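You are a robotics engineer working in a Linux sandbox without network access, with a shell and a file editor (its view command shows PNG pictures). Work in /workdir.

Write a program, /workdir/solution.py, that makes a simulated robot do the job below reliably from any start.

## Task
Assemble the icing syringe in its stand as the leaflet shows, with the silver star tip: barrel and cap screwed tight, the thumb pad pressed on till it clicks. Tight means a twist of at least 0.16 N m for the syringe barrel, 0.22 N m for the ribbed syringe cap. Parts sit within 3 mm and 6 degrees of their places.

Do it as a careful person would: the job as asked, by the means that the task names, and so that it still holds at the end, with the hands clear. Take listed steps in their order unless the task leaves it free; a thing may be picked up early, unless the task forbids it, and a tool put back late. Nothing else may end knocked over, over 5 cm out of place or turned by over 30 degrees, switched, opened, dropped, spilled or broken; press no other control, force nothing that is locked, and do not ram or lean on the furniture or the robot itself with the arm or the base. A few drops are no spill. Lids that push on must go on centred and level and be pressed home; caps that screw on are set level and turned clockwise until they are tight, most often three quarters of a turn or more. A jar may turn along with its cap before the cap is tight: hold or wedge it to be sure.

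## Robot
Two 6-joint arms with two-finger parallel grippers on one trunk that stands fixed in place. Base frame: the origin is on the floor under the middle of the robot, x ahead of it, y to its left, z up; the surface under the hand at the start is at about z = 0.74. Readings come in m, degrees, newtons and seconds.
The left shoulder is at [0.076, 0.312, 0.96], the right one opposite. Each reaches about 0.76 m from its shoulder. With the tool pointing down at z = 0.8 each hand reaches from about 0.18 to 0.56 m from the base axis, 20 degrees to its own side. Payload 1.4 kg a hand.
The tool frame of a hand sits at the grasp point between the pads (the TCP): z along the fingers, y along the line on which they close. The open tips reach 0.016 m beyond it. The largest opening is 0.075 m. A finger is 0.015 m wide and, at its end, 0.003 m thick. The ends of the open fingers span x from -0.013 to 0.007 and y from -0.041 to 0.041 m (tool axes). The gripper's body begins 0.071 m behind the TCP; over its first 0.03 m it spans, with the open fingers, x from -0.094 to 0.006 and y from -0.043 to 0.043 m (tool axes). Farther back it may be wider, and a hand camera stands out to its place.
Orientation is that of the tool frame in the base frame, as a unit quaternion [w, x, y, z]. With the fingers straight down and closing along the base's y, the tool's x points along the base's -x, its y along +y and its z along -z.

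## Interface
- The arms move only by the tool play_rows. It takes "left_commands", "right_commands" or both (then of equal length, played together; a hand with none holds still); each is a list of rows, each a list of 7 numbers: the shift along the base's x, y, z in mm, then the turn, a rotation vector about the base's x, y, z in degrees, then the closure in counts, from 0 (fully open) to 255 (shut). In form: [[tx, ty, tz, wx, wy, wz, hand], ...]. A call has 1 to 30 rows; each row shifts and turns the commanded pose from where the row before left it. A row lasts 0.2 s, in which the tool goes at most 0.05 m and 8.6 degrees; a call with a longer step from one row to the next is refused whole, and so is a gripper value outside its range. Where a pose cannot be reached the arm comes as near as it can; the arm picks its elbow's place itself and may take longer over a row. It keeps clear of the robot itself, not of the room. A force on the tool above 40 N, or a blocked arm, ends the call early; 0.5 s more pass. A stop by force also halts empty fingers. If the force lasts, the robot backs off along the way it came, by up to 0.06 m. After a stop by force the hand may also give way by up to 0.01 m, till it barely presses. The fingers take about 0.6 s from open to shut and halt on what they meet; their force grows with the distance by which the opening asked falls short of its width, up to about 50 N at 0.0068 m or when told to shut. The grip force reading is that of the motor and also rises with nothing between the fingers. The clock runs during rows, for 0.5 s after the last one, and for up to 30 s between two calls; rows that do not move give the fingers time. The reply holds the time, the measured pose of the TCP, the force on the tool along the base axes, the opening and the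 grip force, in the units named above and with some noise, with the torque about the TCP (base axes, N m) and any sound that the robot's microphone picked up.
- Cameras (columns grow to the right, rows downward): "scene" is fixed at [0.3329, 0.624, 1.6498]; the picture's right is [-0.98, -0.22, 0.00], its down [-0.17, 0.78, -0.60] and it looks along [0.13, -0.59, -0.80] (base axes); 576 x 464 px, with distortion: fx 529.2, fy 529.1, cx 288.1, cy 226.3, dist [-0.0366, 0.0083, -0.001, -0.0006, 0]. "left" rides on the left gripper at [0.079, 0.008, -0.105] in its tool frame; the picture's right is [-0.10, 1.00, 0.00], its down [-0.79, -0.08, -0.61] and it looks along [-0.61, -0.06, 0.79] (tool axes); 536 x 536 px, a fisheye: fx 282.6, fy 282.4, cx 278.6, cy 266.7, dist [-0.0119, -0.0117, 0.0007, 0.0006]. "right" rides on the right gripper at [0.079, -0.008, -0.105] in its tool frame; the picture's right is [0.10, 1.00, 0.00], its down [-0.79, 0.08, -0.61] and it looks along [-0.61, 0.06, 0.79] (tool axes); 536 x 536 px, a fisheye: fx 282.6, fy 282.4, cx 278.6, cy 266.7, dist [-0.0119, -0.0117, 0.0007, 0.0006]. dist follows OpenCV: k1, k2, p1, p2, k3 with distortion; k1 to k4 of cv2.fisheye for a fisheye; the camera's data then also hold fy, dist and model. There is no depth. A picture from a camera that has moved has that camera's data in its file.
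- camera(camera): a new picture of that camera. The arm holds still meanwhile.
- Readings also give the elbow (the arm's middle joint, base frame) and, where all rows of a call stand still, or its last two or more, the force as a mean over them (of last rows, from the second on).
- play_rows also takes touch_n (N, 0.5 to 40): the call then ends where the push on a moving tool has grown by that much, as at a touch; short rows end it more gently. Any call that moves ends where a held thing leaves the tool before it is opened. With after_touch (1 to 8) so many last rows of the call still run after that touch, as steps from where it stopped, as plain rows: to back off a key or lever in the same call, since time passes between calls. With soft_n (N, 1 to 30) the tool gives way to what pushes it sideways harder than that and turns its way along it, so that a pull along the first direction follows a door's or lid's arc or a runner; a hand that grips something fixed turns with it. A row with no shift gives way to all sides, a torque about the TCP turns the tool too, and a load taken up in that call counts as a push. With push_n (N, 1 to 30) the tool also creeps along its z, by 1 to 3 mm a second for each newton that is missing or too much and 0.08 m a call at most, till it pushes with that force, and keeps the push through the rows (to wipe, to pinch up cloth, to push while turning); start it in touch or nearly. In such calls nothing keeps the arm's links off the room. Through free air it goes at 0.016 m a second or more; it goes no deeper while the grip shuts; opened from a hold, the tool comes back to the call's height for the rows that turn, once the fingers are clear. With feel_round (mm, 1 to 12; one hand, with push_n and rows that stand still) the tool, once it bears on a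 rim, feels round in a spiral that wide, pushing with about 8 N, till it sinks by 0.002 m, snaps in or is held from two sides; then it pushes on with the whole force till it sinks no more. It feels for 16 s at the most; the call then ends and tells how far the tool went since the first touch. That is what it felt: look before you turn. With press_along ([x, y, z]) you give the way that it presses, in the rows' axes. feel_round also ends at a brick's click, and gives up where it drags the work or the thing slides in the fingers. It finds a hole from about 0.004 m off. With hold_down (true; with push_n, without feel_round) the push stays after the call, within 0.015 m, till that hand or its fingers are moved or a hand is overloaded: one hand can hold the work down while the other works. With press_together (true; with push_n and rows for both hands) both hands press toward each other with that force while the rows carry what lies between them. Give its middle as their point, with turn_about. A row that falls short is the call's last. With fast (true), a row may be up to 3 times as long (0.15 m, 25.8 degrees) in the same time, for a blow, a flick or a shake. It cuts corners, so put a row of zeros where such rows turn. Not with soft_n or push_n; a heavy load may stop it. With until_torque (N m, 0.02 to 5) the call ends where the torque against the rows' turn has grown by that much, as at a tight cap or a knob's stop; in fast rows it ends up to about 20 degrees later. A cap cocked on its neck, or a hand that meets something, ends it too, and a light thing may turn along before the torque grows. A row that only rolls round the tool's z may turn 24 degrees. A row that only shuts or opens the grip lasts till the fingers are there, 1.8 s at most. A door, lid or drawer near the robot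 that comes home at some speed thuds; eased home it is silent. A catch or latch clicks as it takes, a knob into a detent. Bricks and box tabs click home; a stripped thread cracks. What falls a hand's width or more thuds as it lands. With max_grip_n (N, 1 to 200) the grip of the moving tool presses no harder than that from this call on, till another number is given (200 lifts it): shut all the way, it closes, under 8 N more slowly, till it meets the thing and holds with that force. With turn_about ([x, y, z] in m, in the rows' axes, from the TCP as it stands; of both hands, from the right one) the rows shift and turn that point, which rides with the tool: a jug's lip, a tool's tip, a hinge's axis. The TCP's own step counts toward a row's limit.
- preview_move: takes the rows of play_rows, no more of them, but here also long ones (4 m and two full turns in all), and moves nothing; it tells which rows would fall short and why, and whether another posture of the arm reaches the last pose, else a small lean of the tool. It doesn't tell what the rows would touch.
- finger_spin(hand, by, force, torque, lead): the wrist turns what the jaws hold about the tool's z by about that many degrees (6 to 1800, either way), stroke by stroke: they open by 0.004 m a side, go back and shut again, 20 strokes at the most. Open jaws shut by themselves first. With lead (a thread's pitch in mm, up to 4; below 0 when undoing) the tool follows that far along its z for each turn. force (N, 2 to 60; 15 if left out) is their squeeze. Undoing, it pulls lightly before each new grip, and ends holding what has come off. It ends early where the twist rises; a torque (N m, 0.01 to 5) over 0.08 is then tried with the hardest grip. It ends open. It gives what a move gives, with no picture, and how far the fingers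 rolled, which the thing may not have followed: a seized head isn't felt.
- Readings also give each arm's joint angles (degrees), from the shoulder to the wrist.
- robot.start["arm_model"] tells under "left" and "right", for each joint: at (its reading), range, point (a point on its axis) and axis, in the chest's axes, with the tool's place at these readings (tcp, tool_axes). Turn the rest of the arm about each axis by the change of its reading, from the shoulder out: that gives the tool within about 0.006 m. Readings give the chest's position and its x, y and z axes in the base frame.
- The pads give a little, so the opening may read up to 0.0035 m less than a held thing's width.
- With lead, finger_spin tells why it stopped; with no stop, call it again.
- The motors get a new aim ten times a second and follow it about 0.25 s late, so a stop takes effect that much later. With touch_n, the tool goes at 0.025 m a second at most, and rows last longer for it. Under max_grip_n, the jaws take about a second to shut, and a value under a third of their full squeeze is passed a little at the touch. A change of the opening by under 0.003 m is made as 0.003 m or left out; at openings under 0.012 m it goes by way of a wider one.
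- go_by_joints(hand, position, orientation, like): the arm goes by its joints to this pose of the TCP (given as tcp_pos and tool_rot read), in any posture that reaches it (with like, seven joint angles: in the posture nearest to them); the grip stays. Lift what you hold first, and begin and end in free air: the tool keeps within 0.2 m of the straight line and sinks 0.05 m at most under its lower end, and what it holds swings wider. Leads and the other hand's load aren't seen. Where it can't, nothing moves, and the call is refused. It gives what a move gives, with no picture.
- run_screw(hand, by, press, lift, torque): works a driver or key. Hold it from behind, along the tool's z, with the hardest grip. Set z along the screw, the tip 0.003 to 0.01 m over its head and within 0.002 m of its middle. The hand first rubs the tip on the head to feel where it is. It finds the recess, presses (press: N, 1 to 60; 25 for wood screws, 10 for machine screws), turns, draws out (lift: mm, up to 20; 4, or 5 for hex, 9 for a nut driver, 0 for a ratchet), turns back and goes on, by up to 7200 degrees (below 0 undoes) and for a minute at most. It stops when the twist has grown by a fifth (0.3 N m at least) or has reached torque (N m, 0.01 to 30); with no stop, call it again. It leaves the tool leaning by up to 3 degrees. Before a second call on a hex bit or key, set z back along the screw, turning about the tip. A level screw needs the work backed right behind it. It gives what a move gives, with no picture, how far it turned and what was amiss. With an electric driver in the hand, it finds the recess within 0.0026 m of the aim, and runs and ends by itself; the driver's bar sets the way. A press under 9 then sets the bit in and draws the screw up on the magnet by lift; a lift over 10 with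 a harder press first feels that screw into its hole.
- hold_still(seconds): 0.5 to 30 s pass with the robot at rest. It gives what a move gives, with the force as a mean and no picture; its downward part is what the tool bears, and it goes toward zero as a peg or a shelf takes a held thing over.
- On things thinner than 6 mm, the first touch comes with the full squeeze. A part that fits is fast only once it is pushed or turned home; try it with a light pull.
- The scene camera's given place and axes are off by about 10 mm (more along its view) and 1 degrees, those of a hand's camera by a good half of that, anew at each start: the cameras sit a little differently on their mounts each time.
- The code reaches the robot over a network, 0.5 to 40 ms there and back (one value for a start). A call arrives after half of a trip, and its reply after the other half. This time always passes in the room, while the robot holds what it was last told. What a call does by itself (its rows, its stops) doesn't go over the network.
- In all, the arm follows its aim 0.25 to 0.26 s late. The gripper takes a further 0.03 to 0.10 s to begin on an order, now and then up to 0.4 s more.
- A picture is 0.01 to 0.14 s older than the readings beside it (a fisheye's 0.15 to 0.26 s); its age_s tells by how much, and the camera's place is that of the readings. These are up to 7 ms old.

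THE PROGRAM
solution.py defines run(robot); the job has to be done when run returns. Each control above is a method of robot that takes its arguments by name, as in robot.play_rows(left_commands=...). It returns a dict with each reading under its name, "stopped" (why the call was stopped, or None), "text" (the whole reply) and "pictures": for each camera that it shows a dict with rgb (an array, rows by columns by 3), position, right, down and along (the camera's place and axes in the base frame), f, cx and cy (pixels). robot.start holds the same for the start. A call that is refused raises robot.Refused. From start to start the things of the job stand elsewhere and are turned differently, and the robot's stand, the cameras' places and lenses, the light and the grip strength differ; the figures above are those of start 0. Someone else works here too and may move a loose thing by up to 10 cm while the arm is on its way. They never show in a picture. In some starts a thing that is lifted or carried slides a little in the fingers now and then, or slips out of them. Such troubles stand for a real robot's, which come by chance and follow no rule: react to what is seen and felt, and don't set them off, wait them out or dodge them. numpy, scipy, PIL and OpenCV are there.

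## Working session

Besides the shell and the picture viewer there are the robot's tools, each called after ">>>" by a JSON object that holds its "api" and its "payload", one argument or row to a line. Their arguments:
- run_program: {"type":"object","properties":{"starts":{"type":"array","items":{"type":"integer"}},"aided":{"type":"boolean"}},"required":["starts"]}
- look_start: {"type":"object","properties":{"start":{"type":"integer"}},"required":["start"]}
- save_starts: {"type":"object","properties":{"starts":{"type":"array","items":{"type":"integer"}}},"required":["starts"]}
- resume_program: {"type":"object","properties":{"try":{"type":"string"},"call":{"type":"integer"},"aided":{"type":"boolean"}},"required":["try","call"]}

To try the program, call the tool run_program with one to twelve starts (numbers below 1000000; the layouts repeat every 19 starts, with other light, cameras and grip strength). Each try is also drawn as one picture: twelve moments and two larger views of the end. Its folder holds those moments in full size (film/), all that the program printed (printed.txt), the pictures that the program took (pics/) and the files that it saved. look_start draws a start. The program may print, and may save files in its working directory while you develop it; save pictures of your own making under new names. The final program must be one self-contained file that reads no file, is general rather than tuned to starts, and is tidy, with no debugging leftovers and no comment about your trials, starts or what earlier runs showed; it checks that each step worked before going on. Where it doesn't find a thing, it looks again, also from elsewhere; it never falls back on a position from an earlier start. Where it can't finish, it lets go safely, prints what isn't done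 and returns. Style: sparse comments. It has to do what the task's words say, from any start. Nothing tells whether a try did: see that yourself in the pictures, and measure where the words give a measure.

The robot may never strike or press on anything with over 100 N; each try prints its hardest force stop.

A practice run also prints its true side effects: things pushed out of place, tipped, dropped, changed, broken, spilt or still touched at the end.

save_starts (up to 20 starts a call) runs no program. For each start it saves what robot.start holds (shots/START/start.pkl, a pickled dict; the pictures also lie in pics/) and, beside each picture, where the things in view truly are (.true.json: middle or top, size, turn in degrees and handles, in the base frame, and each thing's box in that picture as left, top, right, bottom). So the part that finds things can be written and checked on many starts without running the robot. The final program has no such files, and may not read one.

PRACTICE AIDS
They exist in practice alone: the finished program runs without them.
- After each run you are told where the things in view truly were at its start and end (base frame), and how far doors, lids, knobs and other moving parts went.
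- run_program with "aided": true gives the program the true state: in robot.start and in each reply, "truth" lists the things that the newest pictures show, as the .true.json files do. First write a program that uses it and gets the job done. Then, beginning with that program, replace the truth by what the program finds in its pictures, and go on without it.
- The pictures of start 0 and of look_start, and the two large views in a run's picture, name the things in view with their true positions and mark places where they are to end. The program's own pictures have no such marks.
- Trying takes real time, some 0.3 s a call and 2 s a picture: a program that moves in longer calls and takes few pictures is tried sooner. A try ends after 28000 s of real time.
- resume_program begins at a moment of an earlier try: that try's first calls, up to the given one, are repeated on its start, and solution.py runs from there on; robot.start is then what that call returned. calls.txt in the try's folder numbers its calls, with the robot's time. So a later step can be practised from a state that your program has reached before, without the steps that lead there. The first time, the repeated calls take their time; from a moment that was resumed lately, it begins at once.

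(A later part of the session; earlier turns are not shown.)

```bash
cd /workdir && cat src/job.py
```

```text
from work import *

# Heights of a part's foot in the stand: once in place, where it first meets its mate, where it is clear of
# everything, and where the hand may let go of it. Then the share of its edges that shows once it is in place,
# and how far the fingers may lean from its axis.
Seat = namedtuple('Seat', 'seat meet clear releases shows steepest', defaults=[0.4, 180])
SEATS = {'nose': Seat(0.056, 0.064, 0.081, [0.0565]),
         'tip': Seat(0.0418, 0.084, 0.1, [0.045, 0.05, 0.056, 0.062, 0.068], 0.55),
         'barrel': Seat(0.076, 0.086, 0.11, [0.085], 0.25, 1),
         'roll': Seat(0.095, 0.186, 0.202, [0.137, 0.142, 0.147, 0.153, 0.16]),
         'plunger': Seat(0.157, 0.187, 0.202, [0.161, 0.167, 0.173], 0.33),
         'grip': Seat(0.1683, 0.188, 0.253, [0.171, 0.175, 0.179]),
         'cap': Seat(0.1775, 0.218, 0.253, [0.1865], 0.4, 1),
         'pad': Seat(0.2345, 0.241, 0.255, [0.235], 0.4, 60)}
SCREWED, PITCH, CAP_TOP = ('barrel', 'cap'), 0.003, 0.1945
ATTEMPTS = 6
STOP = False
FINGERTIPS = np.array([0.004, 0, 0.015])


class Job(Worker):
    """The steps of the leaflet."""

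    def __init__(self, robot):
        super().__init__(robot)
        self.stand, self.site, self.turn, self.fitter = self.scene['stand'], None, np.eye(3), self.scene.arms[1]

    def level(self, z, aside=(0, 0)):
        return self.stand.pose @ pose(self.turn, [*aside, z])

    def height(self, thing):
        return (inv(self.stand.pose) @ thing.pose)[2, 3]

    def tilt(self, thing):
        return angle(thing.pose[:3, 2], self.stand.pose[:3, 2])

    def off_axis(self, thing):
        return norm(apply(inv(self.stand.pose), thing.centre)[:2])

    def goal(self, name):
        if name == 'stand':
            x = max(0.28, self.scene['board'].pose[0, 3] - 0.25)
            wish = x, np.sqrt(max(0.34 ** 2 - (x - 0.06) ** 2, 0.03)) - 0.3
            return Goal(pose(p=free_spots(self.scene, self.stand, [wish]))[None], 0.03)
        seat, turns = SEATS[name], spin(Z, rad(np.arange(0, 180, 15) if name == 'grip' else [0]))
        marks = [(*p, min(seat.meet, CAP_TOP) - below) for p in polygon(0.022, 12) for below in (0.005, 0.025, 0.05)]
        goal = Goal(self.stand.pose @ pose(turns, np.reshape(seat.releases, (-1, 1, 1)) * Z),
                    seat.clear - seat.releases[0], seat.steepest, apply(self.stand.pose, marks))
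        if name == 'pad':
            left = self.scene.arms[0]
            T = self.stand.pose @ self.stem_grasp(left)
            goal.sides, goal.other_hand = ('right',), (apply(T, hand_skin(0.012)), link_points(left, left.solve(T)[0]))
        return goal

    def place_stand(self):
        """Stand it level within reach: the finished syringe is too tall to be worked on farther out."""
        for _ in range(4):
            if (self.site is not None and self.stand.parent is self.scene['board']
                    and angle(self.stand.pose[:3, 2], Z) < 3 and norm(self.stand.pose[:3, 3] - self.site) < 0.025):
                return
            arm, T = self.bring(self.require(self.stand), self.goal('stand'))
            self.site = T[:3, 3]
            self.set_down(arm, T)
        raise Stuck('the stand does not stay where it is put')

    def fetch(self, name, regrip):
        """Bring a part over the stand. Gives the arm and the height at which to let go."""
        thing, seat = self.scene[name], SEATS[name]
        arm, T = self.bring(self.require(thing), self.goal(name), regrip)
        T = inv(self.stand.pose) @ T
        self.turn, release = T[:3, :3], T[2, 3]
        if T[2, 2] < 0:
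            flip = pose(DOWN, thing.height * Z)
            thing.put(thing.pose @ flip, spread(0.7, 1), arm)
            self.turn, release = (T @ flip)[:3, :3], (T @ flip)[2, 3]
        if name == 'pad':
            self.park(arm)
            self.steady_plunger(self.scene.other(arm))
        if self.off_axis(thing) > 0.012 or self.height(thing) > seat.clear:
            T = self.tool_for(arm, self.level(seat.clear))
            self.travel(arm, T if arm.solve(T)[1] > 4 else max(T, tipped(arm, T, 8), key=lambda T: arm.solve(T)[1]))
            self.look(arm, thing, self.stand)
        return arm, release

    def line_up(self, arm, T, height):
        """Hold the part just above pose T, so that the shoulder alone lands it there."""
        tool = self.tool_for(arm, T)
        q = arm.solve(tool)[0]
        q[1] += height / arm.motion_at(T[:3, 3], q)[2, 1]
        above = arm.links(q)[2]
        if abs(offset(arm.pose, above)[:3]).max() > 0.003:
            self.straight(arm, above, 0.004)
        arm.settle(above, (above @ inv(tool) @ T)[:3, 3], spread(np.array([150, 150, 400]) * height, np.array([1.3, 1.3, 0.7])), True)

    def enter(self, arm, z, aside):
        """Line the held part up and land it where it meets its mate, at height z."""
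        thing = arm.held
        for height in (0.01, 0.004):
            self.line_up(arm, self.level(z, aside), height)
            if height > 0.005:
                self.look(arm, thing, self.stand)
        q, point = arm.q.copy(), thing.pose[:3, 3]
        note('  above', offset(self.level(z), thing.pose), tru(self.scene, thing.name))
        q[1] += (self.level(z - 0.003)[2, 3] - point[2]) / arm.motion_at(point)[2, 1]
        arm.go(arm.commands(q, np.eye(6)[1], np.r_[-1.5 * Z, 0, 0, 0], apply(inv(arm.pose), point)))
        note('  landed', offset(self.level(z), thing.pose), tru(self.scene, thing.name))

    def lower(self, arm, poses, newtons=0):
        path = arm.solve(self.tool_for(arm, poses))[0]
        if not arm.follow(path, np.r_[-newtons * Z, 0, 0, 0], (inv(arm.pose) @ arm.held.pose)[:3, 3], rest=False):
            raise Stuck('the %s hand was stopped over the stand' % arm.side)

    def descend(self, arm, z):
        """Lower the held part in short steps, twisting it to and fro where it catches. Tells whether it got to height z."""
        thing, aim = arm.held, self.height(arm.held)
        while aim > z:
            aim = max(aim - 0.005, z)
            self.lower(arm, np.array([self.level(aim + 0.0025), self.level(aim)]))
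            note('  lowered', aim, offset(self.level(aim), thing.pose), arm.force[2], tru(self.scene, thing.name))
            if self.height(thing) > aim + (0.0018 if thing.name == 'grip' else 0.0025):
                if thing.name in SCREWED and aim < z + 0.004:
                    return True
                if thing.name == 'barrel':
                    return False
                self.look(arm, thing)
                if self.tilt(thing) > 7:
                    return False
                swing = 7 if arm.pose[2, 2] < -0.7 else 2.5
                twists = pose(spin(Z, rad(swing) * np.array([1, 2, 3, 2, 1, 0, -1, -2, -3, -2, -1, 0])))
                self.lower(arm, self.level(self.height(thing) - 0.002) @ twists, 1.5)
                self.look(arm, thing)
                note('  wriggled', offset(self.level(aim), thing.pose), tru(self.scene, thing.name))
                if self.height(thing) > aim + 0.0025 or self.tilt(thing) > 10:
                    return False
        return True

    def put_in(self, arm, release):
        thing, seat = arm.held, SEATS[arm.held.name]
        for aside in [(0, 0), (0, 0), *polygon(0.0012, 3), *polygon(0.002, 4, 1)]:
            self.enter(arm, seat.meet, aside)
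            if self.descend(arm, release):
                arm.relax()
                self.look(arm, thing)
                if self.height(thing) < release + 0.0045 and self.tilt(thing) < 10:
                    return
            note('RETRY', thing.name, offset(self.level(release), thing.pose))
            thing.loosen(spread(1, 2))
            self.straight(arm, shifted(arm.pose, max(seat.meet + 0.012 - self.height(thing), 0.008) * Z), 0.004)
            self.look(arm, thing, self.stand)
            if self.tilt(thing) > 12:
                break
        raise Stuck('the %s does not go in' % thing.name)

    def leave(self, arm, thing, z):
        """Let go of a part that is now in the stand."""
        self.let_go(arm)
        thing.put(self.level(z), spread(0.7, 1.5), self.stand)

    def shows(self, arm, thing):
        """Whether a picture shows the part in the stand, at whatever height."""
        seat, view = SEATS[thing.name], self.look(arm, self.stand)
        if thing.name not in view.sightings:
            return False
        self.scene.reconsider(arm, view, thing, [self.level(z) for z in (seat.seat, seat.releases[0], seat.meet)], spread(3, 6), 5)
        sighting, uv = view.sightings[thing.name], view.project(apply(thing.pose, thing.shape.skin[:600]))
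        green = np.average(sample(view.cue('green'), uv), weights=sample(view.free, uv) + 1e-6)
        note('CHECK', thing.name, sighting.score, sighting.count, green, offset(self.level(seat.seat), thing.pose), tru(self.scene, thing.name))
        return sighting.count > 25 and sighting.score > seat.shows and (thing.name != 'roll' or green > 0.08)

    def shows_from_elsewhere(self, thing):
        for arm in self.scene.arms[::-1]:
            target = apply(self.level(SEATS[thing.name].seat), thing.height * Z)
            R = outward(arm, target, 25)
            with suppress(Stuck):
                self.park(self.scene.other(arm))
                self.travel(arm, pose(R, target - R @ [0, 0, 0.06]), 0.01)
                if self.shows(arm, thing):
                    return True
        return False

    def seek_in_stand(self, thing):
        """A part that is nowhere on the table may have dropped into its place."""
        thing.put(self.level(SEATS[thing.name].seat), spread(0.7, 1.5), self.stand)
        if thing.name in SCREWED or not self.shows_from_elsewhere(thing):
            thing.forget()

    def check(self, arm, thing):
        """See that a part sits in its place."""
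        seat = SEATS[thing.name].seat
        if not self.shows(arm, thing) and not self.shows_from_elsewhere(thing):
            thing.forget()
            raise Stuck('the %s is not in the stand' % thing.name)
        if thing.name in SCREWED:
            thing.put(self.level(seat), spread(0.3, 0.5), self.stand)
        elif abs(self.height(thing) - seat) > 0.004 or self.tilt(thing) > 7:
            thing.put(thing.pose, spread(2, 3), self.scene['board'])
            raise Stuck('the %s does not sit in its place' % thing.name)

    def turn_to(self, arm, roll, z, newtons=0):
        """Turn the hand about the stand's axis until its last joint is at the given angle. Gives the twist felt and the turn."""
        stand, by = self.stand.pose, roll - arm.q[5]
        for _ in range(3):
            t = np.linspace(0, 1, int(abs(by) / rad(6)) + 2)[1:]
            path = arm.solve(stand @ pose(spin(Z, by * t), np.outer(t, (z - self.hold[2, 3]) * Z)) @ self.hold)[0]
            by += roll - path[-1, 5]
        self.hold = inv(stand) @ arm.links(path[-1])[2]
        if not arm.follow(path, np.r_[-newtons * Z, 0, 0, 0], rest=not newtons):
            raise Stuck('the %s hand was stopped while turning' % arm.side)
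        return arm.reply[arm.side + '_wrist_torque'][2], by

    def stroke(self, arm, seat):
        """Turn clockwise as far as the wrist goes, following the thread down. Tells whether the part got tight."""
        felt, turned, slips = [0], [0], False
        while arm.q[5] > rad(-100):
            step = rad(30 if self.turns < 2.85 and felt[-1] < 0.06 else np.clip(25 * (0.42 - felt[-1]), 4, 9))
            twist, by = self.turn_to(arm, max(arm.q[5] - step, rad(-108)), self.top - self.sunk(seat), 2.5)
            self.turns, self.twists = self.turns - by / 2 / np.pi, self.twists + [twist]
            felt.append(twist - min(np.median(self.twists), 0.15))
            turned.append(turned[-1] - deg(by))
            note('  turned', self.turns, twist, offset(self.stand.pose @ self.hold, arm.pose), tru(self.scene, 'barrel' if seat.seat < 0.1 else 'cap'))
            earlier = np.interp(turned[-1] - 30, turned, felt)
            slips = earlier > 0.12 and felt[-1] < earlier + 0.03
            if felt[-1] > 0.34 or slips or norm(offset(self.stand.pose @ self.hold, arm.pose)[:2]) > 0.005:
                break
        return max(felt) > (0.28 if slips else 0.34)

    def sunk(self, seat):
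        return min(PITCH * self.turns, seat.releases[0] - seat.seat)

    def start_thread(self, arm):
        """Give the held part a first turn, and see that this has drawn it onto the axis."""
        thing, seat, roll = arm.held, SEATS[arm.held.name], arm.q[5]
        self.hold = inv(self.stand.pose) @ self.tool_for(arm, self.level(seat.releases[0]))
        self.top, self.turns, self.twists = self.hold[2, 3], 0, []
        self.stroke(arm, seat)
        arm.relax()
        self.look(arm, thing)
        note('THREAD', offset(self.level(seat.releases[0]), thing.pose), tru(self.scene, thing.name))
        if self.off_axis(thing) > 0.004 or self.height(thing) > seat.releases[0] + 0.003:
            self.turn_to(arm, roll, self.top + 0.001)
            raise Stuck('the %s does not take the thread' % thing.name)

    def screw(self, thing):
        """Turn a part on, stroke by stroke, until the twist shows that it is tight."""
        arm, seat, tight = self.fitter, SEATS[thing.name], False
        while not tight:
            if self.turns > 5.5:
                raise Stuck('the %s does not get tight' % thing.name)
            self.hold = pose(align(self.hold[:3, 2], -Z) @ self.hold[:3, :3], self.hold[2, 3] * Z)
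            if norm(offset(arm.pose, self.stand.pose @ self.hold)[:3]) > 0.015:
                arm.set_gap(arm.width + PLAY)
                self.travel(arm, self.stand.pose @ self.hold @ BACK)
                self.look(arm, self.stand)
                self.straight(arm, self.stand.pose @ self.hold, 0.005)
            self.turn_to(arm, rad(108), self.hold[2, 3])
            self.look(arm, self.stand, thing)
            note('  regrip', offset(self.stand.pose @ self.hold, arm.pose), tru(self.scene, thing.name))
            arm.set_gap(0, 20 if self.turns < 2 else 45)
            if abs(arm.gap - 2 * thing.shape.box[1, 0]) > 0.007:
                raise Stuck('the fingers did not get hold of the %s' % thing.name)
            tight = self.stroke(arm, seat)
            self.leave(arm, thing, seat.seat if tight else seat.releases[0] - self.sunk(seat))
        if self.turns < 2.4:
            raise Stuck('the %s jams on its thread' % thing.name)
        note('TIGHT', thing.name, self.turns, self.twists[-1], np.median(self.twists))

    def stem_grasp(self, arm):
        """The tool's pose, in the stand's frame, for gripping the stem from the side with the fingers on the cap."""
        heading, lean = grid(np.arange(0, 360, 5), [72, 78, 84]).T
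        R = leaning(heading, lean)
        G = pose(R, np.outer(CAP_TOP - R[:, 2] @ [0.007, 0, 0.0155], Z) - 0.005 * R[:, :, 2] * [1, 1, 0])
        room = Room(self.scene, arm, [self.scene[name] for name in ('plunger', 'cap', 'pad')], False)
        T, gap = self.stand.pose @ G, 0.012 + PLAY
        cost, (i,) = cheapest(room, T, gap, effort(room, T, gap, 0.01) + (84 - lean) / 50)
        if cost >= NEVER:
            raise Stuck('the stem of the plunger is out of reach')
        return G[i]

    def steady_plunger(self, arm):
        """Hold the stem with the fingers resting on the cap, so that no push reaches the roll."""
        G = self.stem_grasp(arm)
        at = lambda back, up: shifted(self.stand.pose @ G @ pose(p=-back * Z), up * Z)
        arm.set_gap(0.012 + PLAY)
        self.travel(arm, at(0.045, 0.005))
        for back in (0.02, 0):
            sightings = self.look(arm).sightings
            if not any(sightings[name].score > 0.35 for name in ('barrel', 'grip', 'cap') if name in sightings):
                raise Stuck('the syringe is not where it was')
            self.straight(arm, at(back, 0.005), 0.005)
        self.look(arm)
        arm.settle(at(0, 0.003), at(0, 0.003)[:3, 3], spread(np.array([1.5, 1.5, 2]), 2))
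        arm.follow(arm.line(at(0, -0.002), 0.003)[0], np.r_[-0.5 * Z, 0, 0, 0], rest=False)
        note('  on cap', offset(at(0, 0), arm.pose), arm.force, tru(self.scene, 'plunger'))
        arm.set_gap(0, 50)
        note('  stem', arm.gap, offset(at(0, 0), arm.pose), tru(self.scene, 'plunger'))
        if not 0.007 < arm.gap < 0.015:
            raise Stuck('the fingers did not get hold of the stem')

    def press(self, arm, pad):
        """Press the pad on with the shut fingertips, harder and harder until it clicks."""
        arm.set_gap(0, 10)
        R = outward(arm, pad.centre, 10)
        at = lambda up: pose(R, apply(pad.pose, pad.height * Z) + up * Z - R @ FINGERTIPS)
        self.travel(arm, at(0.02))
        self.look(arm, pad)
        self.straight(arm, at(0.004))
        arm.settle(at(0.004), apply(at(0.004), FINGERTIPS), spread(np.array([1.5, 1.5, 2]), 3))
        for newtons in (0, 5, 10, 15, 19, 23, 27, 30):
            done = arm.follow(arm.line(at(-0.001))[0], np.r_[-newtons * Z, 0, 0, 0], FINGERTIPS, rest=False)
            note('  press', newtons, offset(at(0), arm.pose), arm.force.tolist(), tru(self.scene, 'pad', 'plunger'))
            if arm.clicked or not done:
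                break
        self.straight(arm, at(0.025))
        if not arm.clicked:
            raise Stuck('the pad did not click')

    def fit(self, name, regrip):
        """Do one step of the leaflet, or what is left of it."""
        thing = self.scene[name]
        if thing.parent is not self.stand:
            arm, release = self.fetch(name, regrip)
            arm.clicked = False
            self.put_in(arm, release)
            if name in SCREWED:
                self.start_thread(arm)
            self.leave(arm, thing, release - self.sunk(SEATS[name]) if name in SCREWED else SEATS[name].seat)
            self.fitter = arm
        if name in SCREWED:
            self.screw(thing)
        if norm(self.fitter.pose[:2, 3] - self.stand.pose[:2, 3]) < 0.03:
            self.withdraw(self.fitter)
        self.check(self.fitter, thing)
        if name == 'pad':
            left, right = self.scene.arms
            if not right.clicked:
                if not left.gripping:
                    self.park(right)
                    self.steady_plunger(left)
                self.press(right, thing)
            self.let_go(left)
            self.withdraw(left)

    def clear_hands(self):
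        """Get the hands away from the work, keeping hold of any loose part."""
        for arm in self.scene.arms[::-1]:
            arm.relax()
            if arm.held and arm.gap < arm.width - 0.004:
                arm.held.forget()
                arm.held = None
            with suppress(Stuck):
                if arm.held:
                    thing = arm.held
                    inside = thing.name in SEATS and self.off_axis(thing) < 0.03
                    rise = SEATS[thing.name].clear + 0.004 - self.height(thing) if inside else 0.03
                    self.lift(arm, max(rise, 0.005))
                else:
                    self.let_go(arm)
                    self.withdraw(arm)

    def do(self, name):
        """Try a step until it is done, looking at everything afresh after each mishap."""
        for attempt in range(ATTEMPTS):
            try:
                if not self.surveys or attempt and self.stand.parent not in self.scene.arms:
                    self.survey()
                self.place_stand()
                if not self.scene[name].known:
                    self.seek_in_stand(self.scene[name])
                return self.fit(name, attempt % 3 == 2)
            except Stuck as trouble:
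                note('STUCK', trouble)
                if STOP: raise
                self.clear_hands()
                if attempt == ATTEMPTS - 1:
                    raise

    def finish(self):
        for arm in self.scene.arms:
            with suppress(Stuck):
                if arm.held:
                    self.set_down(arm, anywhere(self.scene, arm))
            with suppress(Stuck):
                self.park(arm)


def run(robot):
    job, to_do = Job(robot), list(SEATS)
    try:
        while to_do:
            job.do(to_do[0])
            to_do.pop(0)
    except Stuck as trouble:
        print('Not done: %s (%s).' % (', '.join(to_do), trouble))
    job.finish()
```

```bash
cd /workdir && cat src/arm.py src/scene.py
```

```text
from belief import *
from chain import *

NONE = np.zeros(6)
STAND_WEIGHT = 14


class Arm:
    """One arm. Poses are true ones in the room's frame; joint angles are those that the motors read."""
    STIFFNESS = np.array([80, 80, 80, 12, 10, 10])
    GRAIN = rad([0.08, 0.3, 0.22, 0.3, 0.3, 0.3])
    STICK = rad([0, 0.1, 0.05, 0.22, 0.2, 0.25])
    DRIFT = rad([0.15, 0.05, 0.05, 0.5, 0.5, 0.35])
    LEAD = rad(11)
    PIVOT = pose(p=[0.5, 0, 0.8])

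    def __init__(self, robot, side, belief):
        self.robot, self.side, self.belief = robot, side, belief
        self.sign = 1 if side == 'left' else -1
        self.chain = Chain(robot.start['arm_model'][side], side)
        self.offsets = belief.claim(rad([0.5, 0.15, 0.15, 3, 1.5, 3]))
        self.drift = belief.claim(self.DRIFT)
        self.sag = belief.claim(NONE)
        self.footing = belief.claim(spread(np.array([10, 4, 3]), 0.5))
        self.mount, self.cast = MOUNTS[side], np.zeros(3, np.float32)
        self.closure, self.held, self.width, self.clicked = 0, None, 0.0, False
        self.limits = self.chain.range + rad([[0.5, 0.5, 20, 0.5, 0.5, 0.5], [-0.5] * 6])
        self.read(robot.start)
        self.aim, self.seen_at = self.chain.forward(self.q), self.q

    def read(self, reply):
        self.reply = reply
        q = self.chain.angles(reply[self.side + '_joint angles'])
        J = self.chain.jacobian(q)[:3]
        miss = reply[self.side + '_tcp_pos'] - self.chain.forward(q)[:3, 3]
        self.q = q + J.T @ np.linalg.solve(J @ J.T + 0.01 * np.eye(3), miss)
        self.gap = reply[self.side + '_finger_gap']
        self.force = np.array(reply[self.side + '_force'])
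        self.clicked |= any(sound in reply.get('text', '') for sound in ('snap', 'click'))

    def errors(self):
        x = self.belief.x
        return nudged(self.PIVOT, x[self.footing]) @ inv(self.PIVOT), x[self.offsets] + x[self.drift] + x[self.sag]

    def links(self, q):
        W, error = self.errors()
        points, axes, T = self.chain.links(q + error)
        return apply(W, points), axes @ W[:3, :3].T, W @ T

    def solve(self, T):
        W, error = self.errors()
        return self.chain.inverse(inv(W) @ T, error)

    @property
    def pose(self):
        return self.links(self.q)[2]

    def jacobian(self):
        points, axes, _ = self.links(self.q)
        J = np.zeros((6, len(self.belief.x)))
        J[:, self.offsets] = J[:, self.drift] = J[:, self.sag] = np.c_[np.cross(points, axes), axes].T
        J[:, self.footing] = twists(np.eye(3), self.PIVOT[:3, 3])
        return J

    def motion_at(self, point, q=None):
        """How a point that rides with the hand shifts, and the hand turns, with each joint."""
        points, axes, _ = self.links(self.q if q is None else q)
        return np.c_[np.cross(axes, point - points), axes].T

    def picture(self):
        view = View(self.robot.camera(camera=self.side)['pictures'][self.side])
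        way = norm(self.q - self.seen_at)
        keep = np.full(6, np.exp(-way ** 2 - 0.2 * way))
        keep[0] *= 0.5 if abs(self.q - self.seen_at)[0] > rad(0.1) else 0.97
        self.belief.fade(self.drift, keep, self.DRIFT * np.sqrt(1.01 - keep ** 2))
        self.belief.fade(self.sag, 0, self.DRIFT * 3 * self.heavy)
        self.seen_at = self.q
        return view

    @property
    def gripping(self):
        return self.closure == 255 and self.gap > 0.003

    @property
    def heavy(self):
        return bool(self.held) and self.held.name == 'stand'

    def commands(self, q, way, push=NONE, point=(0, 0, 0)):
        """Motor aims that lead each joint by its friction, bear the load and push with a wrench at a point of the tool."""
        points, axes, T = self.links(q)
        torques = self.torques(points, axes, apply(T, np.array([point])), np.asarray(push))
        if self.heavy:
            torques += self.torques(points, axes, apply(T @ inv(self.pose), self.held.centre[None]), np.r_[STAND_WEIGHT * Z, 0, 0, 0])
        width, middle = self.chain.friction(q, torques)
        return np.clip(q + middle + way * width + torques / self.STIFFNESS, *self.limits)

    @staticmethod
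    def torques(points, axes, point, wrench):
        return np.sum(axes * (np.cross(point - points, wrench[..., None, :3]) + wrench[..., None, 3:]), -1)

    def go(self, command):
        """Give the motors one aim, in absolute terms. Close to the other hand only rows are accepted."""
        aim = self.chain.forward(command)
        quaternion = Rotation.from_matrix(aim[:3, :3]).as_quat()[[3, 0, 1, 2]]
        try:
            self.read(self.robot.go_by_joints(hand=self.side, position=aim[:3, 3].tolist(), orientation=quaternion.tolist()))
        except self.robot.Refused:
            note('REFUSED')
            return self.play(command[None])
        self.aim = self.chain.forward(self.q) if self.reply['stopped'] else aim
        return not self.reply['stopped']

    def relax(self):
        self.go(self.commands(self.q, 0))

    def play(self, commands):
        """Play motor aims, one a row. Tells whether they all ran."""
        rows, aims = [], [self.aim]
        for T in self.chain.forward(commands):
            d = offset(aims[-1], T)
            n = int(max(norm(d[:3]) / 0.045, deg(norm(d[3:])) / 8)) + 1
            rows += [[*map(float, d[:3] * 1000 / n), *map(float, deg(d[3:]) / n), self.closure]] * n
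            aims += [nudged(aims[-1], d * (i + 1) / n) for i in range(n)]
        for i in range(0, len(rows), 30):
            self.read(self.robot.play_rows(**{self.side + '_commands': rows[i:i + 30]}))
            if self.reply['stopped'] or 'out of reach' in self.reply['text']:
                self.aim = self.chain.forward(self.q)
                return False
        self.aim = aims[-1]
        return True

    def haul(self, commands):
        """Give motor aims one by one, never leading the shoulder by more than counts as a blocked arm."""
        twice = np.repeat(commands, 2, 0)
        commands = (twice[1:] + twice[:-1]) / 2
        while len(commands):
            least = self.q[1] - self.LEAD
            n = max(np.cumprod(commands[:4, 1] > least).sum(), 1)
            command, commands = commands[n - 1], commands[n:]
            command[1] = max(command[1], least)
            if not self.go(command):
                return False
        return True

    def follow(self, path, push=NONE, point=(0, 0, 0), rest=True):
        """Go through joint angles, pushing all the while, and then let the joints rest."""
        ways, anchor, way = [], self.q, np.zeros(6)
        for q, ahead in zip(path, [*path[1:], path[-1]]):
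            moves = abs(ahead - anchor) > self.GRAIN / 2
            way, anchor = np.where(moves, np.sign(ahead - anchor), way), np.where(moves, q, anchor)
            ways.append(way)
        commands = self.commands(path, np.array(ways), push, point)
        if self.heavy:
            done = self.haul(commands)
        else:
            done = self.play(np.array([*commands, commands[-1], *[commands[-1], self.commands(path[-1], 0)] * rest]))
        record(self, path, commands, ways, push, rest, done)
        if not done:
            self.relax()
        note('      follow', self.side[0], len(path), 'miss', np.round(deg(self.q - path[-1]), 2).tolist(), 'way', way.astype(int).tolist(), 'F', self.force.tolist(), 'bend', int(deg(self.q[2]) + 76))
        return done

    def line(self, goal, step=0.008, start=None):
        """Joint angles along a straight line to a pose, and their least slack."""
        start = self.pose if start is None else start
        d = offset(start, goal)
        n = int(max(norm(d[:3]) / step, norm(d[3:]) / step * 0.15)) + 1
        path, slack = self.solve(np.array([nudged(start, d * (i + 1) / n) for i in range(n)]))
        return path, slack.min()

    def sweep(self, goal, start=None):
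        """Joint angles along an eased straight line of the joints."""
        start = self.q if start is None else start
        n = int(np.max(deg(abs(goal - start)) / [3, 3, 3, 5, 5, 7])) + 2
        t = np.arange(1, n + 1) / n
        return start + np.outer(0.6 * t + 0.4 * (0.5 - 0.5 * np.cos(np.pi * t)), goal - start)

    def settle(self, goal, point, allow, slant=False, tries=6):
        """Bring a point of the hand within the allowed error, moving only such joints as help.
        With slant, what counts is where the point would land if the shoulder alone lowered it."""
        choices = (np.arange(1, 64)[:, None] >> np.arange(6)) & 1
        for _ in range(tries + 1):
            here = apply(self.pose @ inv(goal), point)
            J, W = self.motion_at(here), np.eye(6)
            if slant:
                W[:2, 2] = -J[:2, 1] / J[2, 1]
            miss = W @ np.r_[point - here, offset(self.pose, goal)[3:]] / allow
            note('      settle', miss * allow)
            if abs(miss).max() < 1 or _ == tries:
                return abs(miss).max() < 1
            J = W @ J / allow[:, None] * choices[:, None]
            Jt = np.swapaxes(J, 1, 2)
            steps = np.linalg.solve(Jt @ J + np.eye(6) / rad(3) ** 2, (Jt @ miss)[..., None])[..., 0]
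            steps = np.sign(steps) * np.maximum(abs(steps), self.GRAIN) * choices
            cost = np.sum(((J @ steps[..., None])[..., 0] - miss) ** 2, 1) + np.sum((J * self.GRAIN * 0.6) ** 2, (1, 2))
            step = steps[np.argmin(cost)]
            self.go(self.commands(self.q + step + np.sign(step) * self.STICK, np.sign(step)))
            self.relax()

    def counts(self, gap):
        return int(np.clip(round((OPEN - gap) / OPEN * 255), 0, 255))

    def set_gap(self, gap, newtons=200):
        self.closure = self.counts(gap)
        self.read(self.robot.play_rows(**{self.side + '_commands': [[0] * 6 + [self.closure]]}, max_grip_n=newtons))
        if self.reply['stopped']:
            self.relax()
from arm import *
from find import *

WOOD = np.float32([5.13, 5.0, 4.74])


class Scene:
    def __init__(self, robot):
        self.belief = Belief()
        self.arms = [Arm(robot, side, self.belief) for side in ('left', 'right')]
        self.things = {name: Thing(name, shape, self.belief) for name, shape in shapes().items()}
        views = [self.calibrate(arm, View(robot.start['pictures'][arm.side])) for arm in self.arms]
        self.find_board(views)
        for arm, view in zip(self.arms, views):
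            self.see(arm, view)

    def __getitem__(self, name):
        return self.things[name]

    def other(self, arm):
        return self.arms[arm is self.arms[0]]

    def calibrate(self, arm, view):
        """Find the camera's place on the hand, and its colour cast from the bare table."""
        arm.mount = fit_mount([view], arm.side)
        self.prepare(arm, view)
        uv = view.project(grid(np.arange(0.27, 0.38, 0.005), np.arange(-0.45, 0.45, 0.01), [TABLE]))
        seen = sample(view.free, uv)[0] > 0.99
        arm.cast = view.cast = np.median(np.log(sample(view.image, uv)[0][seen] + 12), 0) - WOOD
        return view

    def prepare(self, arm, view):
        view.cast, view.pose = arm.cast, arm.pose @ arm.mount
        view.free *= 1 - hand_mask(view, arm.mount, arm.gap)
        return view

    def find_board(self, views):
        P = grid(np.arange(-0.125, 0.13, 0.025), np.arange(-0.4875, 0.5, 0.025), [0])
        sign = np.where((abs(P[:, 0]) < 0.07) & (abs(P[:, 1]) < 0.4), 1, -1)
        places = grid(np.arange(0.38, 0.68, 0.01), np.arange(-0.25, 0.25, 0.01), [BOARD])
        score = sum(sample((v.cue('blue') - v.cue('wood')) * v.free, v.project(places[:, None] + P)) @ sign for v in views)
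        T = pose(p=places[np.argmax(score)])
        self['board'].put(T, spread(np.array([30, 30, 0]), np.array([0, 0, 0.3])))
        for name in ('table', 'block', 'plain tip'):
            self[name].put(T, spread(0, 0), self['board'])

    def see(self, arm, view):
        """Correct the belief with one picture."""
        other, eye = self.other(arm), view.pose[:3, 3]
        back = inv(other.pose)
        hand = lambda P, eye: hand_hides(apply(back, P), apply(back, eye), other.gap)
        things = [t for t in self.things.values() if t.known]
        things = [t for t in things if angle(t.centre - eye, view.pose[:3, 2]) < 62 + deg(t.size / norm(t.centre - eye))]
        solid = [t for t in things if not t.shape.clear and t.name != 'table']
        screens = [[screen(s) for s in solid if s is not t and overlap(s, t, eye)] + [hand] for t in things]
        belief, x, P, best = self.belief, self.belief.x, self.belief.P, (-1,)
        for doubt in (0, 1.5, 4):
            belief.x, belief.P = x.copy(), P.copy()
            belief.fade(arm.offsets, 1, doubt * (arm.DRIFT + rad(0.1)))
            sightings = [Sighting(view, *pair) for pair in zip(things, screens)]
            absorb(belief, arm, sightings)
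            weights = np.array([min(s.count, 80) * (s.thing is not arm.held) for s in sightings])
            fit = (weights @ [min(s.score, 0.6) for s in sightings] + 10) / (weights.sum() + 20)
            note('      fit', doubt, fit)
            best = max(best, (fit - 0.03 * (doubt > 0), sightings, belief.x, belief.P), key=lambda b: b[0])
            if fit > 0.42:
                break
        _, sightings, belief.x, belief.P = best
        view.pose, view.sightings = arm.pose @ arm.mount, {s.thing.name: s for s in sightings}
        view.on_board = inv(self['board'].pose) @ view.pose
        view.load = arm.held and view.project(apply(arm.held.pose, arm.held.shape.P))
        seen(self, arm, view)
        return view

    def freedom(self, thing):
        """How a part may have shifted unnoticed: between the jaws, or on what it stands on."""
        if thing.parent in self.arms:
            return spread(np.array([2, 0.5, 2]), np.array([1.5, 4, 1.5]))
        upright = abs(thing.pose[2, 2]) > 0.999
        return spread(np.array([2, 2, 0.5]), np.array([0.2, 0.2, 5])) if upright else spread(2, 5)

    def nearby(self, view, thing, most=28):
        """The believed pose, and those close to it in which a part's outline shows best."""
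        frame = thing.parent.pose if thing.parent in self.arms else pose(spin(X, np.pi / 2), thing.centre)
        steps, angles = np.linspace(-0.018, 0.018, 25), rad(np.arange(-most, most + 1, 4))
        shifts = grid(steps, [0], steps) @ frame[:3, :3].T
        turned = frame @ pose(spin(Y, angles)) @ inv(frame) @ thing.pose
        total, weight = np.swapaxes([view.match(thing, T, shifts, view.free, 150) for T in turned], 0, 1)
        fit = total / (weight + 0.1) - 4 * norm(shifts, axis=1) - 4 / most * abs(angles[:, None])
        peaks = np.flatnonzero(fit.ravel() == ndimage.maximum_filter(fit.reshape(-1, 25, 25), 3).ravel())
        best = np.unravel_index(peaks[np.argsort(-fit.flat[peaks])[:5]], fit.shape)
        return [thing.pose, *shifted(turned[best[0]], shifts[best[1]])]

    def reconsider(self, arm, view, thing, guesses, sigma, inertia=0):
        """Try other poses of a thing against a picture, and keep the one that fits clearly best.
        With inertia, a pose has to fit the better the farther off it is."""
        belief, usual = self.belief, view.sightings[thing.name]
        first = thing.base, belief.x, belief.P
        best, ends = (usual.score + 0.08, usual, *first), np.outer([0, thing.height], Z)
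        were = apply(thing.pose, ends)
        for T in guesses:
            belief.x, belief.P = first[1].copy(), first[2].copy()
            thing.put(T, sigma, thing.parent)
            trial = Sighting(view, thing, usual.screens)
            absorb(belief, arm, [trial])
            note('      guess', thing.name, usual.score, trial.score, trial.count, offset(T, thing.pose))
            merit = trial.score - inertia * min(norm(apply(thing.pose, ends) - were, axis=1).mean(), 0.015)
            if merit > best[0] and trial.count > 0.6 * usual.count:
                best = merit, trial, thing.base, belief.x, belief.P
        view.sightings[thing.name], thing.base, belief.x, belief.P = best[1:]

    def locate(self, views):
        """Find the leaflet and the loose parts: where they were if they still show there, else anywhere on the table."""
        for view in views:
            view.pose = self['board'].pose @ view.on_board
            if view.load is not None:
                cv2.fillConvexPoly(view.free, cv2.convexHull(np.int32(view.load)), 0)
        search, doubtful = Search(views, [self[name] for name in ('table', 'board', 'block', 'plain tip')]), []

        def accept(thing, merit, T):
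            note('found', thing.name, merit, None if T is None else T[:3, 3], tru(self, thing.name, room=T))
            thing.merit = merit
            if merit < 0.45:
                thing.forget()
            else:
                self.lay(thing, T, spread(3, 4) if thing.name in RESTS else spread(4, 1))
                for part in self.things.values():
                    if thing in (part, part.parent):
                        search.claim(part)

        for thing in map(self.things.get, ('leaflet', *RESTS)):
            if thing.parent in (None, self['board']):
                found = search.again(thing) if thing.known else (0, None)
                accept(thing, *found) if found[0] > 0.6 and found[0] > 0.8 * thing.merit else doubtful.append((thing, found))
        for thing, found in doubtful:
            fresh = search.part(thing) if thing.name in RESTS else search.leaflet(thing, self['board'])
            accept(thing, *max(found, fresh, key=lambda f: f[0]))

    def lay(self, thing, T, sigma):
        """Note a part as lying loose. One that stands about level on the table or the board is taken to do so exactly."""
        up = np.sign(T[2, 2]) * T[:3, 2]
        level = nudged(T @ pose(p=thing.middle), np.r_[0, 0, 0, rotvec(align(up, Z))]) @ pose(p=-thing.middle)
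        lowest = apply(level, thing.shape.P)[:, 2].min()
        sunk = lowest - (BOARD if lowest > TABLE + 0.005 else TABLE)
        if angle(up, Z) < (6 if thing.size > 0.05 else 9) and abs(sunk) < 0.004:
            T, sigma = shifted(level, -sunk * Z), np.minimum(sigma, [1, 1, 0.0004, 0.02, 0.02, 1])
        thing.put(T, sigma, self['board'])

    def attach(self, thing, arm, G):
        """Note a part as held: the jaws have centred it and turned it square to them."""
        T = inv(arm.pose) @ thing.pose
        held = apply(inv(G), [0, 0, 0]) - inv(G)[:3, 2] * inv(G)[:3, 2].dot(inv(G)[:3, 3])
        point, axis = apply(T @ G, held), unit(T[:3, 2] * [1, 0, 1])
        R = align(inv(G)[:3, 2], axis) @ inv(G)[:3, :3]
        thing.put(arm.pose @ pose(R, point * [1, 0, 1] - R @ apply(G, held)), spread(np.array([1.5, 0.3, 1.5]), np.array([1.5, 3, 1.5])), arm)
        arm.held = thing
```

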